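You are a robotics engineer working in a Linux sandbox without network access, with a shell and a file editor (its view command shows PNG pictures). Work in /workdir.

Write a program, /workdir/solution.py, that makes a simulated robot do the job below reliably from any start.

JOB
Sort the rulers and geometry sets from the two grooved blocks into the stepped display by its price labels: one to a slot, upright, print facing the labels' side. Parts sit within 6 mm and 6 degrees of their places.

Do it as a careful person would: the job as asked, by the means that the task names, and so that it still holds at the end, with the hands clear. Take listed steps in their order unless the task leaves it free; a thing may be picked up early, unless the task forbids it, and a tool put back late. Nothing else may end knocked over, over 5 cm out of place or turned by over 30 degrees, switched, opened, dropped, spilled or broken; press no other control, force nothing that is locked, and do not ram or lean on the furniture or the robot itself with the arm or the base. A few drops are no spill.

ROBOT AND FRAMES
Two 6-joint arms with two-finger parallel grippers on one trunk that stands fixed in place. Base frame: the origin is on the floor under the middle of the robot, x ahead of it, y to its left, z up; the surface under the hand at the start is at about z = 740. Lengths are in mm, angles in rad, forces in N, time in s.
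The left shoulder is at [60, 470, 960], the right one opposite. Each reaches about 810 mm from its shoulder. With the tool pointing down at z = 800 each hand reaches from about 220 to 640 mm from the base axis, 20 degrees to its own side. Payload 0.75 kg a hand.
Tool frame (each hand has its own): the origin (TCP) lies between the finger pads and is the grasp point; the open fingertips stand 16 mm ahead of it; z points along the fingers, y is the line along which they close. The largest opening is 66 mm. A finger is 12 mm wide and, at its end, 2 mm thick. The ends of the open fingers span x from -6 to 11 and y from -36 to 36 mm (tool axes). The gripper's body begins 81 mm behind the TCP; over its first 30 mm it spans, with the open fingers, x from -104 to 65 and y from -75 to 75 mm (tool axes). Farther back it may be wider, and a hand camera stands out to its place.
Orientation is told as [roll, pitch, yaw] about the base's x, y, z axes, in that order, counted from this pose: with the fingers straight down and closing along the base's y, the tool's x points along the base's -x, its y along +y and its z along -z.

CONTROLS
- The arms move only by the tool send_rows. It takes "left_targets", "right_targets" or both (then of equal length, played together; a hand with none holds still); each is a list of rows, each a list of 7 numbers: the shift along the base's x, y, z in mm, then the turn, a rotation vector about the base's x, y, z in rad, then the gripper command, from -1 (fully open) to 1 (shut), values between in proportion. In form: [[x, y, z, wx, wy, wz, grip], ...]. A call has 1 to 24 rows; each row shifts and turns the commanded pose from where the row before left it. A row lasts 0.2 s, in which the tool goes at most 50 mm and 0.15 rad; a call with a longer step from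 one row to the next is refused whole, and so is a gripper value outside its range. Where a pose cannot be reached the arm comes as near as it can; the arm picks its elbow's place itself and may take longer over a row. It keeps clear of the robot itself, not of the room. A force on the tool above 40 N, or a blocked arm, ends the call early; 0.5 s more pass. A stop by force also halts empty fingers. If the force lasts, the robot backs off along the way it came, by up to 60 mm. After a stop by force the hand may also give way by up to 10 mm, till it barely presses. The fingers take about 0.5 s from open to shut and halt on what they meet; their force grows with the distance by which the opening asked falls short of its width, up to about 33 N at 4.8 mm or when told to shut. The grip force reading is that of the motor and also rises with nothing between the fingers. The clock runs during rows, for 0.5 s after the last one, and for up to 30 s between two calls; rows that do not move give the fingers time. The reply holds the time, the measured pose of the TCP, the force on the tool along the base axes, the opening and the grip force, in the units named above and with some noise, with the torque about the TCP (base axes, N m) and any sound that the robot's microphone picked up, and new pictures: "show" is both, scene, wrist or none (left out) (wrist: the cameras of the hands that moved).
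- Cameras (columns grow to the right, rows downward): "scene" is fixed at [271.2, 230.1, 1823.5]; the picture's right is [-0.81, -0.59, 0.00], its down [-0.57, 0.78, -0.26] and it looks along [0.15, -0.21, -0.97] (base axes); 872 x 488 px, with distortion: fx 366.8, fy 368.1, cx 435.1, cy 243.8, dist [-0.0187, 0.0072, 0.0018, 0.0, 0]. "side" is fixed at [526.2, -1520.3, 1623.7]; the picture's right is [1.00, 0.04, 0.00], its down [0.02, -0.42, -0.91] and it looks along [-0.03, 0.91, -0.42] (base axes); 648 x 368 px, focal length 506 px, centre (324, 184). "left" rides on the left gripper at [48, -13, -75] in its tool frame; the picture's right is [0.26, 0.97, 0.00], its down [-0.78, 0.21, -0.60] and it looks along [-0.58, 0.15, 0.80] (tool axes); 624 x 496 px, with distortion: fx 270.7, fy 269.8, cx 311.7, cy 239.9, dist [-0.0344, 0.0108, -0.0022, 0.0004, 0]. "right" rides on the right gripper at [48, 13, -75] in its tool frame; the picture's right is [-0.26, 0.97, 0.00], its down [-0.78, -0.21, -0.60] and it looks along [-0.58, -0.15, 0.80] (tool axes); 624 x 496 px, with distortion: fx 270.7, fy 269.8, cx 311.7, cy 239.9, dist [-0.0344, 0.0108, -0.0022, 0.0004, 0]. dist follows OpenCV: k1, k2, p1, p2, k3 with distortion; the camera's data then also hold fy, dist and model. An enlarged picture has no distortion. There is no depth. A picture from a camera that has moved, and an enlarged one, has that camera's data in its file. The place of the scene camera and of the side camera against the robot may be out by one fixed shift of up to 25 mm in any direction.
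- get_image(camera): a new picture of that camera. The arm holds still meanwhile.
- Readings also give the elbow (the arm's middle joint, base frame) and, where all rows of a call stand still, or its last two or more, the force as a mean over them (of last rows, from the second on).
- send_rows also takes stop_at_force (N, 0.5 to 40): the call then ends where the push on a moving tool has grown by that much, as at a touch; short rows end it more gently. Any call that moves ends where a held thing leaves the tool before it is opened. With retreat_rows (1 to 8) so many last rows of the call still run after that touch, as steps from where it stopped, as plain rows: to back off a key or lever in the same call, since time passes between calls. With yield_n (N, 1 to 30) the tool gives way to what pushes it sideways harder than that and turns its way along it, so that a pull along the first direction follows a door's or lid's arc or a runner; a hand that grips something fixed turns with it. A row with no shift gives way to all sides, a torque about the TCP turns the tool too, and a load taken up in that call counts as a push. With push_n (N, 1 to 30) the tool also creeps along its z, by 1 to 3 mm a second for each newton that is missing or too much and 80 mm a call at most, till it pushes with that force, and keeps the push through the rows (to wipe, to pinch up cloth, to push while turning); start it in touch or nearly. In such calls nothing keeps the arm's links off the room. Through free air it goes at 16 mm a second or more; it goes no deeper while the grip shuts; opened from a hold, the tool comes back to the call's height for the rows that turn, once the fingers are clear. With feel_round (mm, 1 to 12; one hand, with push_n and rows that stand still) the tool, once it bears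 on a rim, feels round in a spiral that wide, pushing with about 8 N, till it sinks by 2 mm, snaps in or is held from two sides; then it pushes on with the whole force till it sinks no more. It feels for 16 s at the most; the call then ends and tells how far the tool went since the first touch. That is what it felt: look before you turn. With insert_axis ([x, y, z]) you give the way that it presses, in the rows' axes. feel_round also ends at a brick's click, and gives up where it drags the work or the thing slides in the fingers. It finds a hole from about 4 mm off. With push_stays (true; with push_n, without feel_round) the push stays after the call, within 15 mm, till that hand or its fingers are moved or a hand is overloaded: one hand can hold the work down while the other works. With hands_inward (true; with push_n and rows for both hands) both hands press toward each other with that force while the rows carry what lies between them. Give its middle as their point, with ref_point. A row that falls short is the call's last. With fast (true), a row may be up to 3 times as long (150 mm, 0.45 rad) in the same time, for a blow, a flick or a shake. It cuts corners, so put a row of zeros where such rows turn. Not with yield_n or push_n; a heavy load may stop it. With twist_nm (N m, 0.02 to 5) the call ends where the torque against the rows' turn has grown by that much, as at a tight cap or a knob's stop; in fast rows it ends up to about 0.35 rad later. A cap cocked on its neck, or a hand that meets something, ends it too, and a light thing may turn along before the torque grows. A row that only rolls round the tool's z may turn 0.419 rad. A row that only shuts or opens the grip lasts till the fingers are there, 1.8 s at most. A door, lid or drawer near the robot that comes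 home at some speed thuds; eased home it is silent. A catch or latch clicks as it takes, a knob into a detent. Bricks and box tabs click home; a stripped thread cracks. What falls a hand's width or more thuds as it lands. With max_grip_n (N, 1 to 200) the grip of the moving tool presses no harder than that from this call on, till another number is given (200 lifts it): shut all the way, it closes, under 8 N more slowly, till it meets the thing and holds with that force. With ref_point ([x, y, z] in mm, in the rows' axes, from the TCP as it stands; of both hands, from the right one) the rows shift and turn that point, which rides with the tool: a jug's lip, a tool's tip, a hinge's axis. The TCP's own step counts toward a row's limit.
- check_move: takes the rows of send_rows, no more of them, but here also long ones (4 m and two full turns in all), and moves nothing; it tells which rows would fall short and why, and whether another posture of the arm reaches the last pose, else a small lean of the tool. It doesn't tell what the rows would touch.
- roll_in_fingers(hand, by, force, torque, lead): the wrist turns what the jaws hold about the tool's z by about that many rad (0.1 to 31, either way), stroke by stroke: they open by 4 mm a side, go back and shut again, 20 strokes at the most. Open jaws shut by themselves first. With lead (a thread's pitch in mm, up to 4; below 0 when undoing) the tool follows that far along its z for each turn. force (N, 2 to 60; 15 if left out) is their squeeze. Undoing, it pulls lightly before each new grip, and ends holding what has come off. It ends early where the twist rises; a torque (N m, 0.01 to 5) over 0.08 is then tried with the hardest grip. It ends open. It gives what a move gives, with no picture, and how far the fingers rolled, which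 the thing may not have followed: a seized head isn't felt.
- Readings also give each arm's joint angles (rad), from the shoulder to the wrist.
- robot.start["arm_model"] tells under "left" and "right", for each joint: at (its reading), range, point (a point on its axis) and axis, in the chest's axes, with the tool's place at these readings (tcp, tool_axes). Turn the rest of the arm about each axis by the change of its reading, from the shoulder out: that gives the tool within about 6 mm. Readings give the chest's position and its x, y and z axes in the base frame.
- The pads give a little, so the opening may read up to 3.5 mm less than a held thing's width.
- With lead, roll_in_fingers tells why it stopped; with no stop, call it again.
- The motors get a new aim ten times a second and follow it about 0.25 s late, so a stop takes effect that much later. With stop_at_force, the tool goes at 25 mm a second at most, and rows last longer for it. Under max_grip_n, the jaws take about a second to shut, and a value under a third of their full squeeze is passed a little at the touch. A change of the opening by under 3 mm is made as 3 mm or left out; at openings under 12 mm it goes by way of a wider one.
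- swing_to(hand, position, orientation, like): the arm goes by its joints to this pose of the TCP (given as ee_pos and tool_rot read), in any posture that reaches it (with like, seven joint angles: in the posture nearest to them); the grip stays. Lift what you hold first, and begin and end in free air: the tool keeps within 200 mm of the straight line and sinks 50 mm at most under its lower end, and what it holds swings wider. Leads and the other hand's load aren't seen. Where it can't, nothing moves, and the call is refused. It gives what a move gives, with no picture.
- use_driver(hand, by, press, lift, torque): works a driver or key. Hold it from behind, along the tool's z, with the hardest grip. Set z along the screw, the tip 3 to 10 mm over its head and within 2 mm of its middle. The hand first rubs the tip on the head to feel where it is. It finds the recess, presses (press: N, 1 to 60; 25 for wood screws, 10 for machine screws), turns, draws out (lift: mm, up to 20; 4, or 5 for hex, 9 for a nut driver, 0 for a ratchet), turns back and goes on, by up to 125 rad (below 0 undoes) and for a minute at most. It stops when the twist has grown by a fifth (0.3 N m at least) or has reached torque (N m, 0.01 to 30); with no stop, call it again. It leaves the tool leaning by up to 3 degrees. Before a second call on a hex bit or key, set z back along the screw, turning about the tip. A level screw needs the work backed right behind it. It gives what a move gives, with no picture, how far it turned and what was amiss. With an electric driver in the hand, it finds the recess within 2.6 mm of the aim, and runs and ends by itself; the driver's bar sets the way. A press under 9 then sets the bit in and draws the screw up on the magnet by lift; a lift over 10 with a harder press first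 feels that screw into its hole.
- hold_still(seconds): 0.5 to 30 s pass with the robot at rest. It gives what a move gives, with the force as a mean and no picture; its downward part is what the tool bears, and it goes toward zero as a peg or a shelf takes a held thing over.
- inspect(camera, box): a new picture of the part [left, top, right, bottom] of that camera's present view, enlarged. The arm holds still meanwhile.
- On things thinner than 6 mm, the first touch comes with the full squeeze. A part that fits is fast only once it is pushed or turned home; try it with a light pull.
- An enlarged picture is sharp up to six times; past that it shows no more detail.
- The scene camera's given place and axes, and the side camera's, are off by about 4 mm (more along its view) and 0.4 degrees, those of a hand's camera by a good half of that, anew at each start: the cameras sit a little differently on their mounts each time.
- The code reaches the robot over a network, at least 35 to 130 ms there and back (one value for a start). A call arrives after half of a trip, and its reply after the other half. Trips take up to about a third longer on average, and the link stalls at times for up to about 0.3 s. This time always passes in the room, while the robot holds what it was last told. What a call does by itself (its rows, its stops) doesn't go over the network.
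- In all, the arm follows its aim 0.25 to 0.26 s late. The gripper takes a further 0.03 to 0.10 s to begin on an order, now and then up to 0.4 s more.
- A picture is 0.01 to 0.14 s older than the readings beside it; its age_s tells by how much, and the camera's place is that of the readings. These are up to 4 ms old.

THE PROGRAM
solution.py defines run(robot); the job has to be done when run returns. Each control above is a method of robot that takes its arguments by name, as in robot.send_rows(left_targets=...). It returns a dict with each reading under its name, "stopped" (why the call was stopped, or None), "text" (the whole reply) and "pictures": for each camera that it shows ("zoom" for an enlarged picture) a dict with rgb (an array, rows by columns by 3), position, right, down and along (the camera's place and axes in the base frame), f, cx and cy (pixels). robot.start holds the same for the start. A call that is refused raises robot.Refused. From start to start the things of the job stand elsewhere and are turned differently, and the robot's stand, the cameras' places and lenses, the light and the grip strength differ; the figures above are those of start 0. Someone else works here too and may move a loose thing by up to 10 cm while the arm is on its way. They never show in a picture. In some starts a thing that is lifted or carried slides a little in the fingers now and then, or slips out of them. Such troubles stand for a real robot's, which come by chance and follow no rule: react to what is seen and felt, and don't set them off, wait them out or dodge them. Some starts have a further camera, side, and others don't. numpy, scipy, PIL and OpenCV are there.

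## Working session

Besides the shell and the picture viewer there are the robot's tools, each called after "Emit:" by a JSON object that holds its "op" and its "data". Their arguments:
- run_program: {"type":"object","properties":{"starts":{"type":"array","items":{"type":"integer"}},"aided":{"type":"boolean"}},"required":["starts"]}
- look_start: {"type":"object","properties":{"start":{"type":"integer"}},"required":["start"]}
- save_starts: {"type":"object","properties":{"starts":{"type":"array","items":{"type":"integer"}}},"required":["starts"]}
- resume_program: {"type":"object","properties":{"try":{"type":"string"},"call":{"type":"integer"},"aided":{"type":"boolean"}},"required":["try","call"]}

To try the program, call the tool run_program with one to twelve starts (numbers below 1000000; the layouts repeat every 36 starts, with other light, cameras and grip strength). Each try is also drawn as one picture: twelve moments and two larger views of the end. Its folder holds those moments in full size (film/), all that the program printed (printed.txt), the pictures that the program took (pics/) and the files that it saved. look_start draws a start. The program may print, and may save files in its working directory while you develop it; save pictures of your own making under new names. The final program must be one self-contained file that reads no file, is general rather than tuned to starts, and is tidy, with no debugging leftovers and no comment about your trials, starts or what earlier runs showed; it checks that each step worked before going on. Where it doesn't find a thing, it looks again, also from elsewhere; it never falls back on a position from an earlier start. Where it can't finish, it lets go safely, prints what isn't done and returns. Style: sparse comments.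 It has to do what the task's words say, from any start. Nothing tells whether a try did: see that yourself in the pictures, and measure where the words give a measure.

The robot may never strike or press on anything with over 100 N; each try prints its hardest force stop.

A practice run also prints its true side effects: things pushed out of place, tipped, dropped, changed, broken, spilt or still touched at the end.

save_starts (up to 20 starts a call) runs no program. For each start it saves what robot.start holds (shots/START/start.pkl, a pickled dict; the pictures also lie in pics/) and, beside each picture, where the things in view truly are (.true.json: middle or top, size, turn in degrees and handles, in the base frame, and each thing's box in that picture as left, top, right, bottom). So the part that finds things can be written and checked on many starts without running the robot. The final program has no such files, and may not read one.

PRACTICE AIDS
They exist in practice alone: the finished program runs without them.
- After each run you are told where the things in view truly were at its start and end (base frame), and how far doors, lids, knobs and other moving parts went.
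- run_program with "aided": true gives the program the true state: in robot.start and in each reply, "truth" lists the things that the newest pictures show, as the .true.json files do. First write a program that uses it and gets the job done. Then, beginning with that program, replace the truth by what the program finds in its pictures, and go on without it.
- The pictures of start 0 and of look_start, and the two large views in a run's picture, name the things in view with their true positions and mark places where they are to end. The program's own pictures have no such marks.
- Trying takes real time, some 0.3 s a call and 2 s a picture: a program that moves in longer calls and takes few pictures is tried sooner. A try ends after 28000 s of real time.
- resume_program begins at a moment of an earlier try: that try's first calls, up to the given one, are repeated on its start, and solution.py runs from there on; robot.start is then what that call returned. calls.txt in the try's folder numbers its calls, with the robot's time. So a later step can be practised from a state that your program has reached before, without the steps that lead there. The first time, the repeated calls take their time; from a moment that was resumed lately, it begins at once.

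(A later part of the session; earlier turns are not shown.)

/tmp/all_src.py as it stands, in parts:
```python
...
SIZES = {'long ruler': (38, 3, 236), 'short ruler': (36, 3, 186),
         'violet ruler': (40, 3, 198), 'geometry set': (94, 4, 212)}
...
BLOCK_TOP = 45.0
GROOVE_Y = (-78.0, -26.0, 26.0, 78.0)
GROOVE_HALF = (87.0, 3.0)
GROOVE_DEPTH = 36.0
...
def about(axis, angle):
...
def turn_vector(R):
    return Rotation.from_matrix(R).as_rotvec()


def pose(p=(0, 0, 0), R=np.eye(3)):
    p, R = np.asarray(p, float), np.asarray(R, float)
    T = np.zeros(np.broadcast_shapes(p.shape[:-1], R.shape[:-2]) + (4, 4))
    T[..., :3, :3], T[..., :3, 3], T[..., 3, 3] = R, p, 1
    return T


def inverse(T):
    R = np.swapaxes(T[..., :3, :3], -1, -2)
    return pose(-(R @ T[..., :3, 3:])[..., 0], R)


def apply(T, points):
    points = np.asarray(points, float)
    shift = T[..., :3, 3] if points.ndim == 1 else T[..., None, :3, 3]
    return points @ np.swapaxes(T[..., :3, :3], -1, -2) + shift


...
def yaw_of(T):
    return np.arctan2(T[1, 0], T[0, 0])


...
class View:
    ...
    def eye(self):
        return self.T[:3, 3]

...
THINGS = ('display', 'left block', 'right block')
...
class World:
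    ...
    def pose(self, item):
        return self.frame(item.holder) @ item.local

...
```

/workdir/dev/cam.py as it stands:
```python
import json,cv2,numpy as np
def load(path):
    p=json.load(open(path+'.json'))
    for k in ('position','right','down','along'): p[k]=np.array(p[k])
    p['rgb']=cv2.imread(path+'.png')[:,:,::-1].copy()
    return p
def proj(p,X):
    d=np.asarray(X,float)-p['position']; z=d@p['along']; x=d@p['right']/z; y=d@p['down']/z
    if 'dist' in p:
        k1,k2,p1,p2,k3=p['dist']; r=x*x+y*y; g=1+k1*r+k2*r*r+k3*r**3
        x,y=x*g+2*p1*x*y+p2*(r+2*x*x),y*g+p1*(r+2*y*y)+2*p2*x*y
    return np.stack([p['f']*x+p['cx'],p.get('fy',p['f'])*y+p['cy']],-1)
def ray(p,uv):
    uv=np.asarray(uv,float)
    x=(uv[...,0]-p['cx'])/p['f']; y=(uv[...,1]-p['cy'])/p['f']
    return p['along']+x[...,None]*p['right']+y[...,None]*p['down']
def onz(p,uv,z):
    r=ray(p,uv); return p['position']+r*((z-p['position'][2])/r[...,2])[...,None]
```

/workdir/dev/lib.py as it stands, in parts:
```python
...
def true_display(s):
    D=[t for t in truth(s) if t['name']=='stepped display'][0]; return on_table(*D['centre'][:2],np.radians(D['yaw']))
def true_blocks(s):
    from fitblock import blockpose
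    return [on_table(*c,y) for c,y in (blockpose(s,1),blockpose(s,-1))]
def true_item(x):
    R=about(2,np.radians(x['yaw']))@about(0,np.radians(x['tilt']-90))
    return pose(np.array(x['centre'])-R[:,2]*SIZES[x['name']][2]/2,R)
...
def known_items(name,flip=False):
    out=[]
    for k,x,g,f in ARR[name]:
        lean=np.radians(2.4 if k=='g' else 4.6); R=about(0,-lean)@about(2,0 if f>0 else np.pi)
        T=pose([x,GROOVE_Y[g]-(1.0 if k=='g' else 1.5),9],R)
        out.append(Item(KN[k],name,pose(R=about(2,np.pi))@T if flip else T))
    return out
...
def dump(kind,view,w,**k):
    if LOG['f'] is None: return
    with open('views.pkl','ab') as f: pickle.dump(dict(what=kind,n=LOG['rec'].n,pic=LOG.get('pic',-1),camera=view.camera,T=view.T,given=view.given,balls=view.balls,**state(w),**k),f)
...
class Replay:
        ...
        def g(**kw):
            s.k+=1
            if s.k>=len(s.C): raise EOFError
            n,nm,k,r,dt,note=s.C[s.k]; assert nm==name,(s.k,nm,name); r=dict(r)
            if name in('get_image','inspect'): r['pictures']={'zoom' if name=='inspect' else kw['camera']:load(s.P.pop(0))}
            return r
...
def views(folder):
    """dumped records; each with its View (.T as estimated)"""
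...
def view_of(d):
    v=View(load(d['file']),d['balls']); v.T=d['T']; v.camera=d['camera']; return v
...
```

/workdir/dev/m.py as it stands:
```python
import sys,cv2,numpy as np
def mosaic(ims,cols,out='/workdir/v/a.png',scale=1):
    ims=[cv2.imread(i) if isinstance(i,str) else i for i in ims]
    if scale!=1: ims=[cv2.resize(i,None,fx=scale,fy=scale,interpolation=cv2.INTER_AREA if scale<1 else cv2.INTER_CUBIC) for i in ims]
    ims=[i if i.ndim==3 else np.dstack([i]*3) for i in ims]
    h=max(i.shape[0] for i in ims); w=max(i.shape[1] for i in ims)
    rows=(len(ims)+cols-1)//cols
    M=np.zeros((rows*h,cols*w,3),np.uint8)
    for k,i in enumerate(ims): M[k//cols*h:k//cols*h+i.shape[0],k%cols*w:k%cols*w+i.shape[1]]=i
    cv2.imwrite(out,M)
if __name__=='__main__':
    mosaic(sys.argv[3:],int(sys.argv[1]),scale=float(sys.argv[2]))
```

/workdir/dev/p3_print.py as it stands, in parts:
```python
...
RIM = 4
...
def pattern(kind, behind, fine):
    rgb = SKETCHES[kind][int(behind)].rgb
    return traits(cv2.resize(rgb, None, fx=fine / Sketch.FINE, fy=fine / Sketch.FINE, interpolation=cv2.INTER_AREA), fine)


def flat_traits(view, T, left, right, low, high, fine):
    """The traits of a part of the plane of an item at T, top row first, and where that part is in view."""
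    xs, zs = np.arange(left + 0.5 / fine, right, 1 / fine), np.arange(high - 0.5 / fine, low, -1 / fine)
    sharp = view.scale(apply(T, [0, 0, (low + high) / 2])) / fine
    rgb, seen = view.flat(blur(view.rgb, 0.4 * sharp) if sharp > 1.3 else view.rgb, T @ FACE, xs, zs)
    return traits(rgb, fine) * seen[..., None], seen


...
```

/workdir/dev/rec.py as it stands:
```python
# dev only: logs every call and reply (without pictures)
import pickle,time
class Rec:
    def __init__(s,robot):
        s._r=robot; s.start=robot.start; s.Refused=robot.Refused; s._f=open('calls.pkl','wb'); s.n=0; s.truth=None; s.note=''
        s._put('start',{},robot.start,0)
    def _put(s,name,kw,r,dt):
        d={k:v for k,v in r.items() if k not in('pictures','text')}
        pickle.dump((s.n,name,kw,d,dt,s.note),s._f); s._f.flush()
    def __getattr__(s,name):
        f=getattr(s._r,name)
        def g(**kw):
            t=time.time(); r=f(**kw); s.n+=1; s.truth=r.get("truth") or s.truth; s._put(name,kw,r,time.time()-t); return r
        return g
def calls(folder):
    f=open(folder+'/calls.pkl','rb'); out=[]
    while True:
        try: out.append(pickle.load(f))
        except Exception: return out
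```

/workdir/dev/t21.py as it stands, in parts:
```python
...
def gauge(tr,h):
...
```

View /workdir/v/a.png

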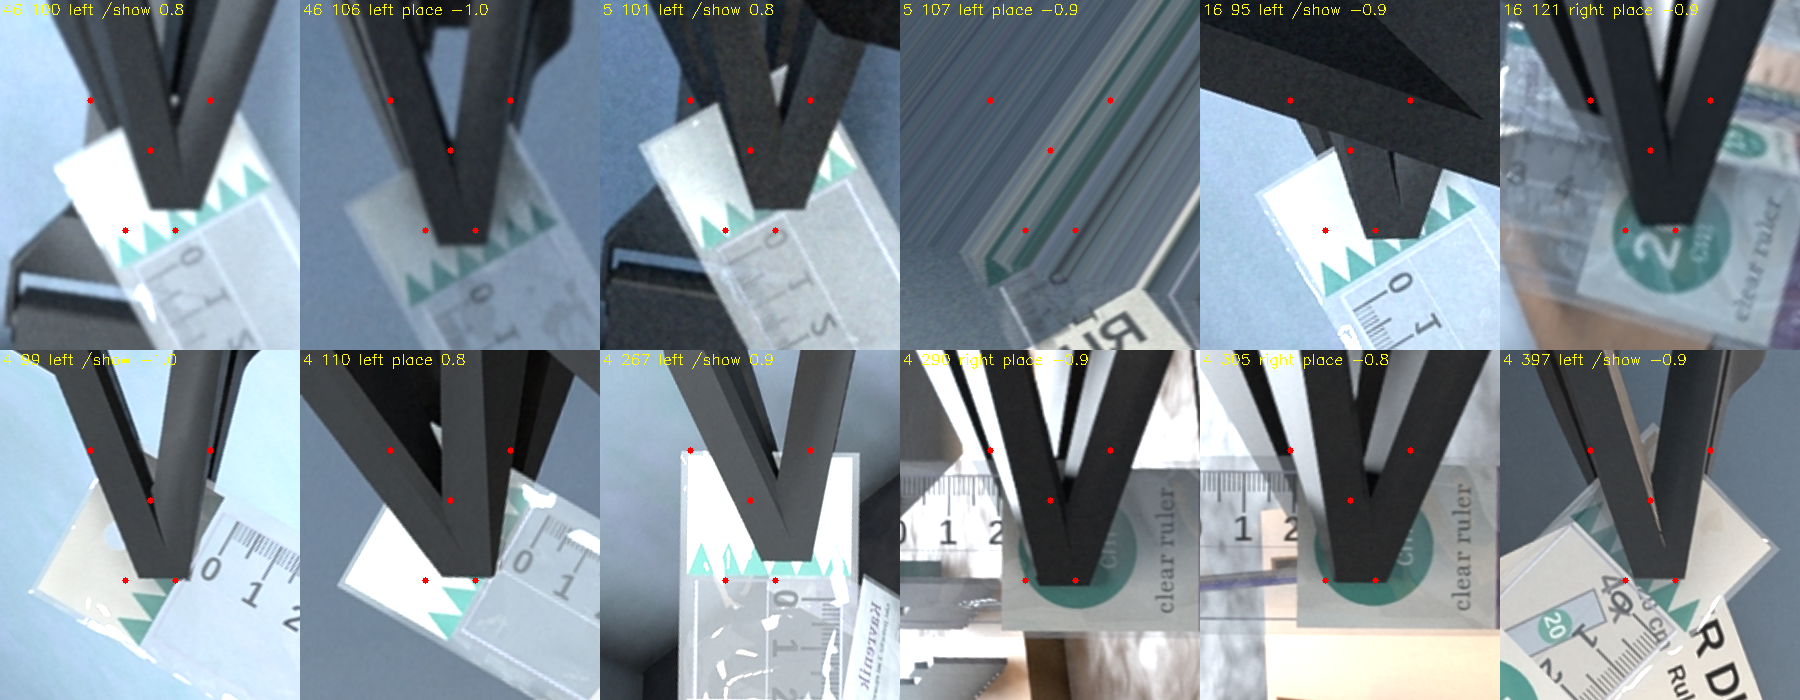

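```bash
cd /workdir/dev; python - <<'E'
from lib import *
from rec import calls
np.set_printoptions(precision=1)
for f,a,b in (('015_start46',88,112),('015_start5',92,108)):
    C=calls('/workdir/runs/'+f); prev=None
    for c in C[a:b]:
        r=c[3]
        if 'left_ee_pos' in r: print(c[0],c[1],list(c[2])[0][:4],len(list(c[2].values())[0]),r['time_s'],r['left_ee_pos'],np.array(r['left_joint angles']).round(3).tolist(),r['left_force'])
        else: print(c[0],c[1],end='; ')
E
```

```text
88 send_rows left 2 176.7 [457.4, 372.0, 1033.4] [-0.037, 0.124, 0.0, 1.621, 0.607, 1.419, -1.724] [2.3, -1.8, -8.7]
89 send_rows left 2 177.8 [457.7, 373.2, 1046.4] [-0.042, 0.117, 0.0, 1.587, 0.607, 1.452, -1.709] [2.4, -1.9, -8.3]
90 send_rows left 1 178.6 [457.7, 372.8, 1047.1] [-0.04, 0.115, 0.0, 1.587, 0.606, 1.45, -1.709] [17.1, 1.9, 2.6]
91 send_rows left 1 179.3 [455.7, 371.4, 1044.5] [-0.037, 0.112, 0.0, 1.599, 0.606, 1.445, -1.709] [14.2, 0.4, 2.7]
92 send_rows left 16 183.2 [146.6, 121.5, 1139.3] [1.344, -0.099, 0.0, 1.431, -0.031, 1.618, -1.353] [1.6, -5.5, -3.9]
93 send_rows righ 24 188.8 [146.2, 121.7, 1141.2] [1.347, -0.101, 0.0, 1.429, -0.033, 1.62, -1.353] [1.3, -5.5, -1.8]
94 send_rows righ 15 192.4 [145.9, 122.3, 1142.0] [1.347, -0.103, 0.0, 1.428, -0.033, 1.62, -1.353] [0.5, -4.6, -1.4]
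95 inspect; 96 inspect; 97 inspect; 98 send_rows righ 24 198.3 [145.6, 122.4, 1143.2] [1.347, -0.105, 0.0, 1.426, -0.033, 1.621, -1.351] [0.9, -6.1, -0.4]
99 send_rows righ 9 200.8 [145.5, 122.5, 1143.6] [1.347, -0.106, 0.0, 1.426, -0.033, 1.621, -1.351] [1.3, -6.2, -0.1]
100 inspect; 101 inspect; 102 inspect; 103 send_rows left 12 204.3 [451.9, 215.5, 1049.6] [0.339, 0.257, 0.0, 1.381, 0.588, 1.41, -1.461] [-9.7, 2.8, -0.7]
104 send_rows righ 22 209.5 [453.5, 215.3, 1049.7] [0.337, 0.258, 0.0, 1.379, 0.593, 1.407, -1.463] [-4.7, 2.1, 0.3]
105 get_image; 106 inspect; 107 send_rows left 2 210.8 [447.1, 213.7, 1053.9] [0.346, 0.236, 0.0, 1.4, 0.593, 1.398, -1.468] [17.5, -4.6, 3.0]
108 send_rows left 1 211.6 [447.4, 213.7, 1053.8] [0.346, 0.236, 0.0, 1.4, 0.593, 1.396, -1.473] [1.9, -1.4, 5.6]
109 send_rows left 1 212.4 [449.7, 216.0, 1052.0] [0.337, 0.239, 0.0, 1.4, 0.597, 1.396, -1.48] [-4.8, 2.4, 0.9]
110 send_rows left 2 213.4 [449.1, 217.3, 1042.0] [0.337, 0.244, 0.0, 1.424, 0.595, 1.381, -1.491] [1.1, 0.1, 5.2]
111 send_rows left 2 214.5 [447.9, 216.1, 1033.0] [0.34, 0.246, 0.0, 1.454, 0.6, 1.353, -1.503] [1.4, 0.6, 6.5]
92 send_rows left 2 185.7 [489.3, 431.0, 1033.7] [-0.145, 0.241, 0.0, 1.433, 0.527, 1.525, -1.593] [-1.4, -1.2, -9.5]
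93 send_rows left 19 190.2 [160.2, 126.8, 1136.5] [1.342, -0.08, 0.0, 1.417, -0.101, 1.653, -1.258] [1.3, -3.0, -5.9]
94 send_rows righ 24 195.8 [159.3, 127.0, 1138.4] [1.346, -0.084, 0.0, 1.415, -0.103, 1.653, -1.258] [2.3, -6.9, -0.8]
95 send_rows righ 15 199.4 [159.0, 127.0, 1139.3] [1.347, -0.086, 0.0, 1.415, -0.103, 1.653, -1.258] [1.5, -6.4, -0.4]
96 inspect; 97 inspect; 98 inspect; 99 send_rows righ 24 205.4 [159.1, 127.2, 1140.3] [1.347, -0.087, 0.0, 1.415, -0.103, 1.653, -1.258] [2.0, -5.5, 0.7]
100 send_rows righ 5 207.0 [159.0, 127.3, 1140.5] [1.347, -0.087, 0.0, 1.415, -0.103, 1.653, -1.258] [3.1, -5.5, 0.5]
101 inspect; 102 inspect; 103 inspect; 104 send_rows left 12 210.4 [444.4, 218.2, 1041.0] [0.375, 0.218, 0.0, 1.435, 0.497, 1.358, -1.243] [-15.9, 5.1, -5.6]
105 send_rows righ 22 215.6 [446.5, 218.0, 1041.5] [0.374, 0.22, 0.0, 1.431, 0.497, 1.353, -1.243] [-10.2, 4.1, -2.3]
106 inspect; 107 inspect; 
```

```bash
cd /workdir/dev; cat > t23.py <<'E'
from t21 import *
np.set_printoptions(precision=1)
def tool(r,h): return pose(r[h+'_ee_pos'],Rotation.from_euler('xyz',r[h+'_tool_rot']).as_matrix()@TOOL_DOWN)
last=None
for h in H:
    f=h['folder']
    if '015' not in f or h['px']>2.8 or h['sc']<.25: continue
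    if f not in CC:
        CC[f]=calls(f); tr=CC[f][0][3]['truth']; tr=tr['things'] if isinstance(tr,dict) else tr
        h0=views(f); h0=[d for d in h0 if d['items']][0]; a,b=gauge(tr,h0)
        A=np.zeros((len(a),3,4)); A[:,:,:3]=np.eye(3); A[:,0,3]=-a[:,1]; A[:,1,3]=a[:,0]; g=np.linalg.lstsq(A.reshape(-1,4),(b-a).ravel(),rcond=None)[0]; G=pose(g[:3],about(2,g[3]))
    C=CC[f]; tr=C[h['n']][3]['truth']; tr=tr['things'] if isinstance(tr,dict) else tr
    holder=[i[1] for i in h['items'] if i[1] in HANDS][0]
    own=[c for c in C[:h['n']] if holder+'_targets' in c[2]][-1][3]; new=[c for c in C[:h['n']] if 'left_ee_pos' in c[3]][-1][3]
    D=tool(new,holder)@inverse(tool(own,holder)); P=D@h['P']
    m=[0,0,SIZES[h['kind']][2]/2]; c=apply(G@P,m); k=[x for x in tr if x['name']==h['kind']]
    if not k: continue
    x=min(k,key=lambda x:np.linalg.norm(c-x['centre'])); R=h['P'][:3,:3]
    key=(f,holder,h['piv'].round(1).tolist())
    if last!=key: print('\n',f[-2:],holder[0],h['kind'][0],end=': ')
    last=key; print(h['n'],h['caller'][-1],(x['centre']-c)@R,end=' ')
E
python t23.py
```

```text
 12 r l: 94 w [-0.7  0.6  0.8] 98 w [-1.  -0.1  1. ] 
 12 l l: 124 e [ 4.  -0.6  0.5] 
 16 l l: 95 w [-1.2 -4.7 -6.1] 
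 16 r l: 121 e [-3.4 -0.1 -6.3] 
 17 l l: 94 w [-0.4 -0.2 -1. ] 105 e [ 1.7  0.2 -1.3] 115 e [ 1.4  1.3 -0.7] 
 17 r l: 139 w [0.2 1.3 1.2] 142 w [-0.2  1.4  1.2] 
 20 r l: 97 w [-2.2 -1.7 -2.7] 103 e [-0.9 -0.7 -0.9] 114 e [ 0.1 -0.  -1.3] 
 20 l l: 148 w [-3.8  1.9  1.2] 153 e [0.7 1.9 0.4] 164 e [-0.3  0.7  0.4] 
 20 l s: 200 w [-1.7  0.4  2.9] 207 e [-0.6  1.  -0.1] 219 e [ 1.  2. -1.] 
 20 r s: 245 w [ 0.4  2.2 -1.6] 
 20 l s: 268 e [ 2.2  1.4 -1. ] 
 20 l s: 313 w [-4.   1.5  0.4] 318 e [ 0.9  0.5 -1.5] 329 e [ 0.8  1.4 -1.3] 
 20 l l: 359 w [ 2.9 -1.3  1. ] 366 e [ 2.5  1.3 -1.9] 377 e [ 2.5  1.8 -1.8] 
 20 l v: 406 w [ 1.5 -1.2  1.3] 411 w [ 1.2 -1.3  1.2] 
 20 r v: 434 w [-0.3 -0.4  6.5] 
 t4 l l: 99 w [-0.4  0.2  0.7] 110 e [ 1.1 -0.8 -0.2] 121 e [-0.7  0.1  0.1] 
 t4 l l: 149 w [ 0.9 -1.   0.6] 
 t4 r l: 171 e [2.2 0.4 1.8] 187 e [2.  0.8 0.8] 
 t4 r l: 215 w [0.5 0.1 1.4] 220 e [-1.2  0.6 -0.1] 232 e [-0.5 -1.1  0.2] 
 t4 l s: 267 w [2.6 0.2 1.3] 
 t4 r s: 290 e [2.  0.8 7.4] 305 e [1.9 0.4 6.6] 
 t4 r s: 333 w [ 0.2  0.9 -0. ] 336 w [-0.1  0.5  0.5] 
 t4 l s: 356 e [2.2 0.2 3.5] 369 e [1.8 0.3 2.7] 
 t4 l s: 397 w [-0.5  0.4 -0.1] 400 w [-1.   0.4 -0.1] 
 t4 r s: 419 e [-1.2  0.4 -0.2] 465 e [0.4 0.6 0.3] 
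 t4 l v: 495 w [0.3 0.1 0.6] 499 w [ 0.3  0.2 -0.1] 
 t4 r v: 519 e [-1.2  0.4  1.8] 531 e [-1.2  0.3  0.2] 
 t4 l g: 560 w [0.1 0.4 0.1] 564 w [ 0.5 -0.3 -0.2] 572 e [ 0.9  0.8 -0.2] 583 e [-0.1  1.2 -0.2] 
 t4 l v: 609 w [-1.  -0.   0.3] 618 e [ 0.3 -0.7  0.2] 
 46 l l: 100 w [-2.4  0.1 -5.9] 106 e [-0.  -1.2 -5. ] 
 49 r g: 102 w [ 5.5  1.2 -4.9] 103 w [ 5.5  1.2 -4.9] 
 49 l g: 126 e [ 6.7  0.6 -2.4] 
 t5 l l: 101 w [-0.   0.9 -1.3] 107 e [ 1.3  1.1 -1.5] 
```

```bash
cd /workdir/runs; sed -n '/^6[0-9][0-9] MOVE\|^59[0-9] MOVE/,$p' 015_start4/log.txt | grep -E "MOVE|MISSED|foot \[" | cut -d' ' -f2- | sed 's/foot //' | head -32 | tr '\n' ' '; echo; grep -c MISSED 015_start{4,17,20}/log.txt; grep MISSED 015_start{4,17,20}/log.txt | head -5; echo; sed -n '/MOVE/,$p' 015_start18/log.txt | head -16 | cut -c1-100; for s in 17 20; do grep -E "MOVE" 015_start$s/log.txt | tail -1;  grep -A12 Traceback 015_start$s/log.txt | grep -E "^    [a-z]" ; done; python -c "
import sys; sys.path.insert(0,'../dev')
from rec import calls
for c in calls('015_start18')[-3:]: print(c[0],c[1],c[3].get('left_opening'),c[3].get('left_gripper_force'),c[3].get('right_opening'),c[3].get('right_gripper_force'))"
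```

```text
015_start4/log.txt:9
015_start17/log.txt:0
015_start20/log.txt:0
015_start4/log.txt:433 MISSED [-0.6 -2.2] [0. 0.]
015_start4/log.txt:450 MISSED [-3.2 -3.4] [0. 1.]
015_start4/log.txt:631 MISSED [-2.8 -1.2] [0. 0.]
015_start4/log.txt:641 MISSED [-5.6  1. ] [0.5 0.5]
015_start4/log.txt:656 MISSED [-10.5   2.2] [0.5 0.5]

72 MOVE geometry set 6 (3, 1) ['L-0/-18']
74 drive left 13 [ 2.  -4.8 -8.6] [  3.  37. -19.  10.  11.   4.] 19 23
75 drive left 2 [-0.5 -0.2  4.4] [  3. -11.  -1.  -4.   1.   4.] -19 -15
76 drive left 1 [-1.6 -0.3  0. ] [ 3. -7.  9. -1. -7.  4.] 19 15
77 drive left 1 [-1.5  0.3 -2.4] [-0.  1.  7.  2. -2. -0.] 20 13
78 drive left 1 [ 0.2  1.1 -0.6] [-0.  3. -2. -5.  5.  1.] 3 6
79 match left left block True 1.8 (0.4015748031496063, 51) 42
80 drive left 2 [0.2 0.2 2. ] [-1. -4. -1.  1.  1. -1.] -19 -15
81 drive left 2 [0.2 0.4 1.7] [-1. -3. -2. -0.  3. -0.] -16 -15
82 drive left 2 [0.7 0.4 1.5] [-1. -1. -3. -2.  3. -3.] -19 -15
83 drive left 1 [-0.3 -0.4  0.2] [ 0. -2.  2.  2. -2. -3.] 4 9
83 arrived True
84 grip left geometry set 0.0
84 Traceback (most recent call last):
  File "solution.py", line 5, in run
    try: job.run(LIMIT)
121 MOVE long ruler 9 (0, 2) ['R90/-18']
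    try: job.run(LIMIT)
    self.place(item, slot)
    world.go(hand, self.over(item, slot, HOVER), [self.over(item, slot, -SLOT_DEPTH)])
    raise Trouble(f'the {hand} arm has no free way')
383 MOVE violet ruler 2 (2, 3) ['L-15/-18', 'R-90/-95f', 'L-45/-18']
    try: job.run(LIMIT)
    self.place(item, slot)
    world.go(hand, self.over(item, slot, HOVER), [self.over(item, slot, -SLOT_DEPTH)])
    raise Trouble(f'the {hand} arm has no free way')
82 send_rows 21.6 0.1 66.0 0.1
83 send_rows 21.6 0.1 66.0 0.1
84 send_rows 0.0 25.4 66.0 0.0
```

```bash
cd /workdir/runs; awk '$1>=618 && $1<=660' 015_start4/log.txt | grep -E "MOVE|MISSED|foot \[" | cut -d' ' -f2- | sed 's/foot //' | tr '\n' ' '; echo; awk '$1>=419 && $1<=466' 015_start4/log.txt | grep -E "MOVE|MISSED|foot \[" | cut -d' ' -f2- | sed 's/foot //' | tr '\n' ' '; grep MOVE 015_start4/log.txt | tail -4; cd ../dev; python ov.py 015_start18:79 015_start4:617,618
```

```text
[ 0.1  0.1 24.9] 0.0 [ 1.4  1.2 15.3] 0.0 [ 3.  -2.2  0.7] 0.0 [ 0.  -1.1 -0.8] 4.5 [-2.8 -1.2 -0.8] 10.5 MISSED [-2.8 -1.2] [0. 0.] [-0.   2.1 23.6] 0.0 [-0.5  2.4 17.2] 0.0 [-0.4  1.6  8.7] 0.0 [-0.   0.2  1.1] 0.0 [-1.1  0.7 -0.9] 4.0 [-5.6  1.  -1.4] 9.6 MISSED [-5.6  1. ] [0.5 0.5] [ 1.8 -0.1 24.6] 0.0 [ 1.6 -1.1 19.8] 0.0 [-0.5  0.3 13.6] 0.0 [-1.4  0.8  4.7] 0.0 [-2.1  1.1 -1.5] 0.0 [-6.8  0.6 -1.7] 5.8 [-10.5   2.2  -1.7] 11.8 MISSED [-10.5   2.2] [0.5 0.5] [ 0.6  0.5 25.3] 0.0 [ 1.   1.5 17.8] 0.0 
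[-0.3 -0.3 23.8] 0.0 [-0.  -1.  18.1] 0.0 [ 0.1 -0.7 12.5] 0.0 [ 0.  -0.6  7.7] 0.0 [ 0.1 -0.5  1.9] 0.0 [-0.5 -1.2 -0.8] 3.2 [-0.6 -2.2 -1.2] 8.8 MISSED [-0.6 -2.2] [0. 0.] [ 0.3  1.6 25. ] 0.0 [-0.5  1.5 20.4] 0.0 [ 0.4  2.8 11.3] 0.0 [0.4 1.9 5.2] 0.0 [-0.5 -0.4  3.6] 4.3 [-0.8 -0.6 -1.1] 0.0 [-1.6 -1.5 -1.4] 5.7 [-3.2 -3.4 -1.6] 11.5 MISSED [-3.2 -3.4] [0. 1.] [ 0.1  1.5 23.7] 0.0 [-0.4  0.2 23.9] 0.0 [-1.1 -1.3 25.4] 0.0 [-1.  -0.6 21.9] 0.0 [-0.6 -0.1 15.9] 0.0 [-0.4  1.8  7.8] 0.0 [-0.1  1.4  4.2] 0.0 [-0.2  0.8  0.7] 2.5 [-0.2  0.5 -6.8] 0.0 [ -0.3   1.5 -14.3] 0.0 [ -0.3   1.4 -23. ] 0.0 [ -0.2   1.3 -31.9] 0.0 [ -0.4   1.2 -40.6] 0.0 375 MOVE short ruler 4 (1, 1) ['L-45/-18f', 'R90/-55f']
471 MOVE violet ruler 2 (2, 1) ['L-45/-18f', 'R90/-55f']
536 MOVE geometry set 6 (3, 1) ['L15/-18f']
588 MOVE violet ruler 5 (2, 2) ['L45/-18f']
```

View /workdir/v/a.png

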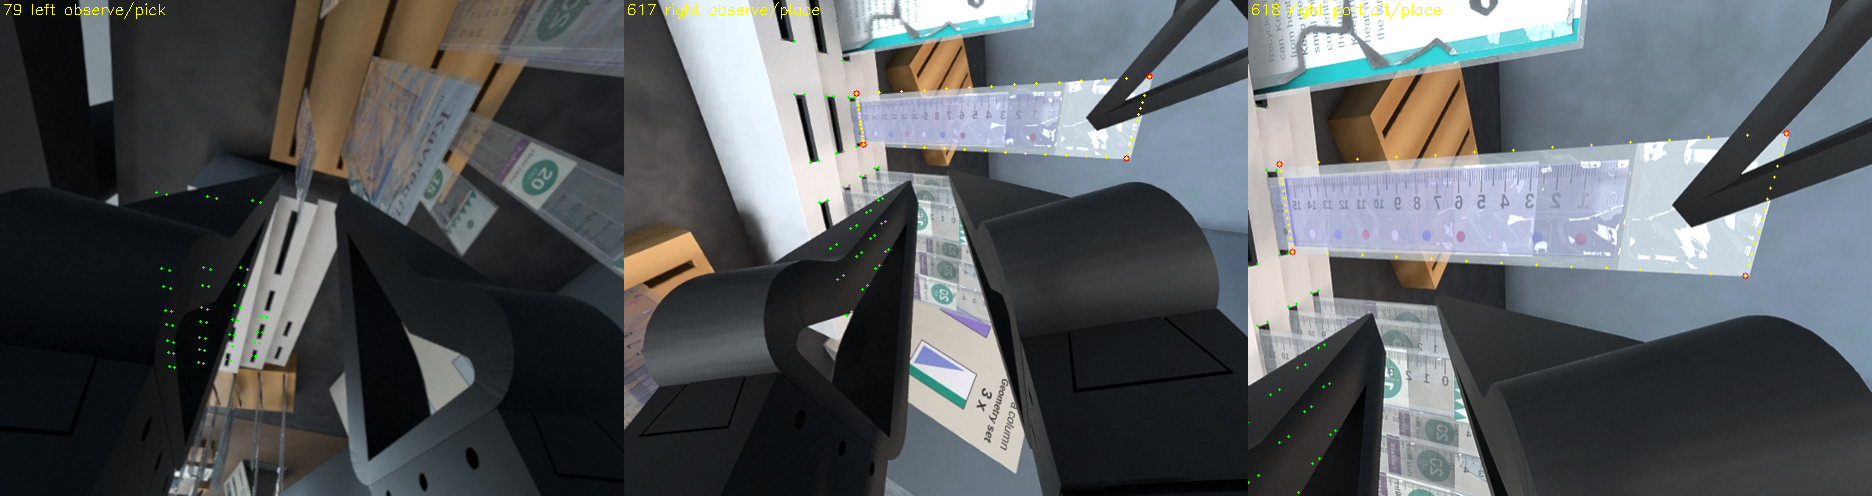

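```bash
cd /workdir/runs; grep -E "match.*left block" 015_start18/log.txt | cut -c1-100; awk '$1>=600 && $1<=707' 015_start4/log.txt | grep -E "truth|match|MISSED|grip"| cut -c1-120; cd ../dev; python - <<'E'
from lib import *
V=views('/workdir/runs/015_start18'); B=true_blocks(18)
for d in V[:1]+V[3:6]+V[-2:]:
    T=d['things']['left block']; print(d['n'],T[:2,3],np.degrees(yaw_of(T)).round(1),B[0][:2,3],np.degrees(yaw_of(B[0])).round(1))
for k,h,T,s in V[-1]['items'][:7]: print(k,apply(T,[0,0,SIZES[k][2]/2]))
E
```

```text
7 match scene left block True 24.1 (0.7656903765690377, 183) 1
9 match scene left block True 1.9 (0.7531380753138075, 180) 0
23 match left left block False 2.8 (0.24206349206349206, 61) 6
25 match left left block False 3.0 (0.20600858369098712, 48) 6
27 match left left block False 2.9 (0.48444444444444446, 109) 60
29 match left left block False 3.1 (0.1956521739130435, 45) 60
31 match left left block False 3.0 (0.4088888888888889, 92) 80
33 match left left block False 3.0 (0.13983050847457626, 33) 80
68 match right left block True 2.7 (0.41350210970464135, 98) 37
71 match right left block False 2.0 (0.2184873949579832, 52) 37
79 match left left block True 1.8 (0.4015748031496063, 51) 42
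609 truth violet ruler [-0.9  1.3  1.2] 60.0 86 {'foot_top_z': [917.0, 1115.0]}
613 truth violet ruler [-1.7  0.8  1.5] 60.0 86 {'foot_top_z': [917.0, 1116.0]}
617 match right display True 1.1 (0.8380952380952381, 88) 1
618 truth violet ruler [ 1.6 -0.2  1. ] 166.0 87 {'foot_top_z': [845.0, 1043.0]}
631 MISSED [-2.8 -1.2] [0. 0.]
641 MISSED [-5.6  1. ] [0.5 0.5]
656 MISSED [-10.5   2.2] [0.5 0.5]
670 MISSED [-6.5  0.2] [0.5 0.5]
682 MISSED [-8.5 -0.9] [0.5 0.5]
695 MISSED [-8.3 -1.6] [0.5 0.5]
707 MISSED [-4.6  1.5] [0.5 0.5]
5 [0. 0.] 0.0 [455.22 337.41] -83.0
8 [431.59 332.42] 96.5 [455.22 337.41] -83.0
9 [431.46 332.51] 96.5 [455.22 337.41] -83.0
10 [431.44 332.75] 96.5 [455.22 337.41] -83.0
71 [417.76 327.42] 95.9 [455.22 337.41] -83.0
79 [408.91 332.34] 96.3 [455.22 337.41] -83.0
long ruler [496.61 321.45 866.62]
short ruler [446.22 285.87 841.7 ]
violet ruler [486.22 401.29 847.68]
long ruler [436.66 390.25 866.62]
short ruler [331.82 373.89 841.7 ]
violet ruler [342.77 279.52 847.68]
geometry set [389.8  300.04 854.91]
```

```bash
cd /workdir/dev; cat >> t23.py <<'E'
    X=true_item(x); e=turn_vector((G@P)[:3,:3].T@X[:3,:3]); print(np.degrees(e[[0,2]]),end=' | ')
E
python t23.py | sed 's/[0-9]* [we] \[[^]]*\]//g' | grep -E " v:|t4 . [sg]|20 . s"; python - <<'E'
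from lib import *
V=views('/workdir/runs/015_start18'); D=true_display(18); print(D[:2,3],np.degrees(yaw_of(D)),true_blocks(18)[1][:2,3])
for d in V[:9]:
    print(d['n'],d['camera'],[(d['things'][t][:2,3].round(1).tolist(),np.degrees(yaw_of(d['things'][t])).round(1)) for t in THINGS],(d['T'][:3,3]-d['given'][:3,3]).round(1))
E
```

```text
 20 l s:  [-1.8 -8.2] |  [-0.3 -0.1] |  [ 0.3 -0.7] | 
 20 r s:  [  5.2 -16.4] | 
 20 l s:  [-0.4 -0.3] | 
 20 l s:  [-2.2  6.7] |  [-0.1 -0.7] |  [0.2 0.2] | 
 20 l v:  [ 0.  -3.9] |  [ 0.4 -3.9] | 
 20 r v:  [ 0.2 -4.1] | 
 t4 l s:  [-11.8  24. ] | 
 t4 r s:  [-0.4  0. ] |  [0.2 0.2] | 
 t4 r s:  [ -2.3 -10.6] |  [ -1.9 -10.8] | 
 t4 l s:  [-0.4 -0.1] |  [-0.   0.5] | 
 t4 l s:  [ 4.  12.5] |  [ 4.  12.7] | 
 t4 r s:  [ 0.1 -0.3] |  [0.2 0.5] | 
 t4 l v:  [ 3.4 12.7] |  [ 3.4 12.8] | 
 t4 r v:  [0.4 0.2] |  [0.4 0.3] | 
 t4 l g:  [-1.8 -8.3] |  [-1.8 -8.3] |  [-0.2  0.1] |  [ 1.3 -0.7] | 
 t4 l v:  [-0.4  1. ] |  [-0.7 -0.1] | 
[404.  27.] 95.0 [ 466.2  -294.35]
5 scene [([0.0, 0.0], np.float64(0.0)), ([0.0, 0.0], np.float64(0.0)), ([0.0, 0.0], np.float64(0.0))] [0. 0. 0.]
6 scene [([379.9, 21.6], np.float64(94.7)), ([431.8, 330.9], np.float64(96.5)), ([440.1, -301.0], np.float64(106.6))] [-1.2 -3.5 -7.2]
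7 scene [([379.7, 22.0], np.float64(94.7)), ([431.7, 331.9], np.float64(96.5)), ([440.1, -301.0], np.float64(106.6))] [ 0.5  2.5 -3.1]
8 scene [([379.6, 22.4], np.float64(94.6)), ([431.6, 332.4], np.float64(96.5)), ([440.4, -299.3], np.float64(106.6))] [ 1.9 -5.6 -6.9]
9 scene [([379.5, 22.5], np.float64(94.6)), ([431.5, 332.5], np.float64(96.5)), ([440.2, -299.2], np.float64(106.6))] [ 1.4  2.1 -3.2]
10 scene [([379.5, 22.7], np.float64(94.6)), ([431.4, 332.7], np.float64(96.5)), ([440.2, -299.0], np.float64(106.6))] [ 0.7 -6.1 -6.7]
12 left [([374.7, 23.8], np.float64(94.7)), ([426.5, 333.8], np.float64(96.5)), ([435.9, -297.9], np.float64(106.7))] [  4.5  -1.8 -12.4]
14 left [([373.6, 22.3], np.float64(94.8)), ([425.1, 332.4], np.float64(96.6)), ([435.1, -299.3], np.float64(106.7))] [  8.4  -0.1 -11.5]
17 left [([373.1, 20.5], np.float64(94.8)), ([424.4, 330.7], np.float64(96.6)), ([434.8, -301.0], np.float64(106.8))] [  7.8 -10.  -12.4]
```

```bash
cd /workdir/runs; for d in 015_*; do echo -n "$d: "; sed '/MOVE/,$d' $d/log.txt | grep -E "match (left|right) display" | sed -E 's/.*match (.)[a-z]* display (.)[a-z]* ([0-9.]*) \((.{3,4})[0-9]*, ([0-9]*)\) (.*)/\1\2 \4 \6,/' | tr '\n' ' '; echo; echo -n "    "; sed '/MOVE/,$d' $d/log.txt | grep -E "match (left|right) (left|right) block" | sed -E 's/.*match (.)[a-z]* [a-z]* block (.)[a-z]* ([0-9.]*) \((.{3,4})[0-9]*, ([0-9]*)\) (.*)/\2\4 \6,/' | tr '\n' ' ' | sed 's/T0//g'; echo; done; cd ../dev; python ov.py 015_start18:12,14,17
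```

```text
015_start12: lT 0.97 6, lT 0.99 2, lT 0.99 3, lT 0.97 0, lT 0.96 0, lT 0.99 1, rT 0.97 4, rT 0.98 2, rT 0.94 2, rT 0.93 2, rT 0.92 1, 
    .56 1, .56 1, .74 1, .63 1, .59 0, .59 1, .63 1, .58 1, .65 0, .55 2, .69 1, .67 1, .64 1, .59 0, .78 1, .69 1, 
015_start16: lT 0.94 2, lT 0.95 1, lT 0.98 5, lT 0.98 3, lT 1.0 1, rT 0.95 2, rT 0.96 3, rT 0.97 1, rT 0.97 1, rT 0.92 0, rT 0.93 0, 
    .56 7, .57 4, .50 1, .60 5, .78 7, .53 6, .58 10, .54 7, .72 0, .61 1, .57 1, .66 2, .56 1, .53 0, .62 1, .55 3, 
015_start17: lT 0.99 4, lT 0.99 2, lT 0.99 0, lT 0.96 2, lT 0.98 3, rT 0.96 2, rT 0.99 2, rT 0.97 1, rT 0.96 0, rT 0.96 0, 
    .67 1, .70 3, .59 3, .60 0, .57 0, .63 1, .65 1, .76 2, .72 1, .62 1, .56 1, .60 0, .59 2, .62 1, .73 1, .77 1, 
015_start18: lT 0.60 11, lT 0.64 18, lT 0.57 5, lT 0.68 10, lT 0.58 6, rT 0.65 7, rT 0.64 12, rT 0.65 6, rT 0.59 9, rT 0.66 6, 
    F0.24 6, F0.20 6, F0.48 60, F0.19 60, F0.40 80, F0.13 80, F0.24 80, .37 30, F0.22 6, F0.38 45, F0.28 45, .32 30, .38 28, F0.19 28, .41 37, F0.21 37, 
015_start20: lT 1.0 9, lT 0.98 1, lT 0.94 6, lT 1.0 1, lT 0.99 1, rT 0.93 6, rT 0.85 1, rT 0.89 1, rT 0.96 1, rT 0.98 2, rT 0.96 1, 
    .5 5, .54 17, .64 9, .62 4, .76 5, .63 4, .69 7, .67 11, .57 2, .55 1, .51 1, .55 2, .56 3, .7 3, .65 6, .61 4, 
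015_start4: lT 0.99 3, lT 0.97 1, lT 0.99 0, lT 0.99 1, lT 1.0 0, rT 0.92 0, rT 0.91 3, rT 0.94 1, rT 0.95 0, rT 0.95 1, rT 0.95 2, 
    .55 0, .72 1, .58 0, .58 1, .54 2, .59 1, .64 1, .38 4, .5 3, .60 4, .58 1, .74 6, .68 2, .55 0, .74 3, .66 2, 
015_start46: lT 1.0 4, lT 0.97 5, lT 0.99 2, lT 1.0 0, lT 1.0 3, rT 0.91 4, rT 0.87 2, rT 0.80 2, rT 0.99 1, rT 0.96 1, 
    .58 1, .61 5, .74 3, .60 2, .55 0, .56 1, .66 3, .72 2, .56 1, .44 1, .70 3, .69 2, .41 1, .56 0, .66 2, .71 1, 
015_start49: lT 0.99 1, lT 1.0 4, lT 0.99 2, lT 1.0 2, lT 1.0 1, rT 0.94 1, rT 0.92 2, rT 0.99 1, rT 0.98 1, rT 0.97 1, rT 0.97 1, 
    .59 2, .74 1, .74 2, .58 2, .60 1, .50 1, .68 0, .58 0, .49 3, .69 4, .74 4, .54 1, .52 3, .58 0, .73 1, .68 1, 
015_start5: lT 0.98 4, lT 0.95 2, lT 0.98 2, lT 0.99 1, lT 1.0 0, rT 0.98 1, rT 0.98 1, rT 0.97 1, rT 1.0 1, rT 0.99 0, 
    .59 5, .66 1, .64 7, .72 3, .59 1, .66 4, .63 2, .58 3, .59 0, .57 1, .73 1, .50 2, .62 0, .53 0, .68 2, .68 1, 
015_start7: lT 0.97 3, lT 1.0 1, lT 0.96 2, lT 0.97 1, lT 0.99 2, rT 0.70 11, rT 0.72 18, rT 0.73 11, rT 0.70 8, rT 0.73 3, 
    .61 8, .62 9, .58 3, .57 2, .66 1, .60 2, .72 3, .65 9, .53 27, F0.59 100, F0.45 64, F0.49 133, .53 31, F0.52 57, F0.10 57, .33 40, 
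```

View /workdir/v/a.png

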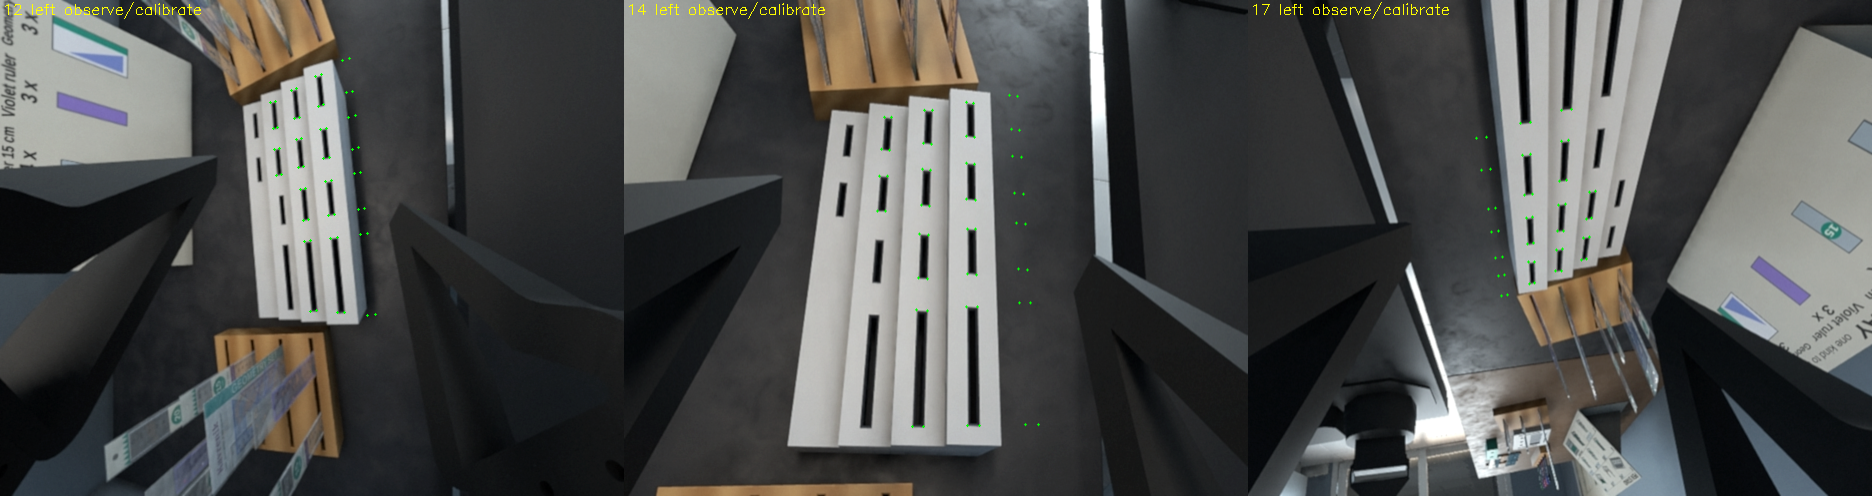

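```bash
cd /workdir/dev; cat >> p3_print.py <<'E'
def in_groove(kind, groove, lean, x=0.0):
    """The pose, in a block's frame, of an item that leans to one side of a groove (1 or -1) or stands straight (0)."""
    play = GROOVE_HALF[1] - (2.25 if kind == 'geometry set' else 1.5)
    return pose([x, GROOVE_Y[groove] - lean * play, BLOCK_TOP - GROOVE_DEPTH],
                about(0, -lean * np.arctan(2 * play / GROOVE_DEPTH)))


def groove_scores(view, block, kind, groove, lean, fine=1.5):
    """How well an item fits along a groove, facing one way and the other (2 x places), and the places."""
    width, _, height = SIZES[kind]
    T, low = block @ in_groove(kind, groove, lean), GROOVE_DEPTH + 2
    half = int(GROOVE_HALF[0]) + 1 + RIM
    image, _ = flat_traits(view, T, -half, half, low, height + RIM, fine)
    behind = (view.eye - T[:3, 3]) @ T[:3, 1] > 0
    models = pattern(kind, behind, fine)[:len(image)], pattern(kind, not behind, fine)[:len(image), ::-1]
    scores = np.array([cv2.matchTemplate(image[:len(m)], np.ascontiguousarray(m), cv2.TM_CCORR)[0] / (m ** 2).sum() for m in models])
    return scores, np.arange(scores.shape[1]) / fine - half + width / 2 + RIM


E
cat > t24.py <<'E'
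from lib import *
def block_data(f):
    V=views(f); s=int(f.split('start')[1])%36; end=[d for d in V if d['items']]
    out=[]
    for name in THINGS[1:]:
        vs=[]
        for d in V:
            if d.get('thing')==name and d['ok'] and not d['items'] and ('block_views' in d['caller'] or d['caller']=='observe/run'):
                v=view_of(d); v.T=inverse(d['things'][name])@d['T']; vs.append(v); flip=np.sin(yaw_of(d['things'][name]))>0
        out.append((name,vs,known_items(name,flip)))
    return out
if __name__=='__main__':
    R=[]
    for f in sorted(glob.glob('/workdir/runs/015_*')):
        if f.endswith(('t18','t7')): continue
        for name,vs,K in block_data(f):
            t=time.time(); S={}
            for kind in SIZES:
                for g in range(4):
                    for lean in (-1,1):
                        r=[groove_scores(v,np.eye(4),kind,g,lean) for v in vs]; S[kind,g,lean]=np.array([a for a,_ in r]),r[0][1]
            R.append((f,name,[v.eye for v in vs],K,S)); print(f[-8:],name,len(vs),round(time.time()-t),flush=True)
    pickle.dump(R,open('/tmp/blk.pkl','wb'))
E
python t24.py | tail -2; cat > t25.py <<'E'
from lib import *
R=pickle.load(open('/tmp/blk.pkl','rb'))
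for f,name,eyes,K,S in R:
    true=[]; txt=[]
    for it in K:
        g=int(np.argmin(np.abs(np.array(GROOVE_Y)-it.local[1,3]))); lean=int(np.sign(it.local[1,2])); face=int(it.local[1,1]<0)
        s,xs=S[it.kind,g,lean]; m=s.mean(0); near=np.abs(xs-it.local[0,3])<4; k=np.where(near,m[face],-9).argmax()
        true.append((g,it.local[0,3],SIZES[it.kind][0])); txt.append(f"{it.kind[0]} {m[face,k]*100:.0f}/{m[1-face][near].max()*100:.0f}/{S[it.kind,g,-lean][0].mean(0).max(0)[np.abs(xs-it.local[0,3])<15].max()*100:.0f} {xs[k]-it.local[0,3]:+.1f}")
    ghost={}
    for (kind,g,lean),(s,xs) in S.items():
        free=np.ones(len(xs),bool)
        for a,x,w in true:
            if a==g: free&=np.abs(xs-x)>(w+SIZES[kind][0])/2-2
        if free.any(): ghost[kind[0]]=max(ghost.get(kind[0],0),round(s.mean(0).max(0)[free].max()*100))
    print(f[-2:],name[0],' | '.join(txt),list(ghost.values()))
E
python t25.py
```

```text
5_start5 left block 9 12
5_start5 right block 9 11
12 l l 35/29/2 +0.8 | s 25/21/1 +1.0 | v 17/9/2 +0.7 | l 22/18/1 +0.5 | s 54/45/1 +0.9 | v 15/11/3 +0.5 | g 25/10/4 -0.3 [2, 3, 5]
12 r l 18/13/2 +1.0 | s 13/11/2 +0.3 | l 27/20/1 +0.9 | s 28/24/1 +0.7 | v 22/11/6 +0.7 | g 15/6/2 +1.7 | g 15/7/6 -0.7 [2, 2, 4]
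16 l l 25/22/3 +0.8 | s 15/14/2 +0.3 | v 10/8/1 +0.0 | l 28/21/1 +0.5 | s 57/49/3 +0.2 | v 22/16/5 +0.5 | g 28/11/10 +0.3 [2, 3, 6]
16 r l 34/28/3 +1.0 | s 20/19/2 +0.3 | l 40/30/2 +0.2 | s 38/32/1 +0.7 | v 31/17/7 -0.0 | g 19/9/4 +1.0 | g 29/9/14 -0.0 [3, 2, 6]
17 l l 20/15/2 +1.5 | s 14/11/1 +1.0 | v 10/6/3 +2.0 | l 21/17/1 +0.5 | s 36/29/3 +0.9 | v 14/12/4 +0.5 | g 17/6/4 -0.3 [2, 2, 4]
17 r l 27/23/2 +1.0 | s 16/15/1 -0.3 | l 32/25/2 +0.2 | s 34/28/2 -0.0 | v 26/15/6 -0.0 | g 13/5/3 +1.7 | g 23/6/10 -1.3 [2, 3, 6]
20 l l 30/24/3 +1.5 | s 26/21/2 +1.0 | v 10/4/2 +0.7 | l 17/13/3 +0.5 | s 46/36/1 +1.5 | v 16/14/6 +0.5 | g 24/9/7 -0.3 [3, 3, 4]
20 r l 30/23/2 +1.0 | s 16/14/3 +0.3 | l 44/33/2 +0.9 | s 39/33/0 -0.0 | v 31/17/5 -0.0 | g 15/8/4 +1.0 | g 26/7/9 -0.0 [3, 3, 5]
t4 l l 35/29/3 +0.8 | s 26/21/1 +1.0 | v 13/9/2 +0.7 | l 23/17/2 +0.5 | s 56/46/3 +0.9 | v 21/15/4 +0.5 | g 27/11/6 +0.3 [4, 3, 6]
t4 r l 31/25/2 +1.0 | s 14/13/1 +0.3 | l 42/33/2 +0.2 | s 32/27/2 -0.0 | v 29/15/5 -0.0 | g 15/8/2 +0.4 | g 25/8/8 -0.0 [3, 2, 5]
46 l l 30/23/3 +0.8 | s 20/16/2 +1.0 | v 9/5/2 +1.3 | l 17/13/1 -0.2 | s 35/27/2 +0.9 | v 11/11/4 +0.5 | g 22/9/4 -0.3 [2, 3, 4]
46 r l 27/23/2 +0.4 | s 16/14/1 -0.3 | l 34/26/1 +0.2 | s 30/25/0 +0.7 | v 22/13/5 -0.0 | g 20/8/3 +1.7 | g 13/4/7 -0.7 [2, 3, 5]
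49 l l 19/15/2 +1.5 | s 18/13/2 +1.0 | v 13/6/1 +1.3 | l 17/15/2 +0.5 | s 17/13/2 +1.5 | v 12/7/2 -0.8 | g 20/9/2 +0.3 [3, 3, 3]
49 r l 25/21/2 +1.0 | s 12/10/1 +0.3 | l 38/27/2 +0.2 | s 31/25/2 -0.0 | v 28/15/6 -0.0 | g 17/6/3 +1.0 | g 25/7/11 -0.7 [2, 2, 5]
t5 l l 32/26/2 +0.8 | s 25/20/0 +1.0 | v 12/6/3 +0.7 | l 17/11/1 -0.2 | s 31/23/2 +0.9 | v 19/14/2 +0.5 | g 19/6/2 -0.3 [2, 4, 5]
t5 r l 29/24/2 +1.0 | s 8/7/2 -0.3 | l 44/31/2 +0.2 | s 35/29/1 -0.0 | v 35/19/4 -0.7 | g 18/11/6 +0.4 | g 32/11/10 -0.7 [3, 3, 6]
```

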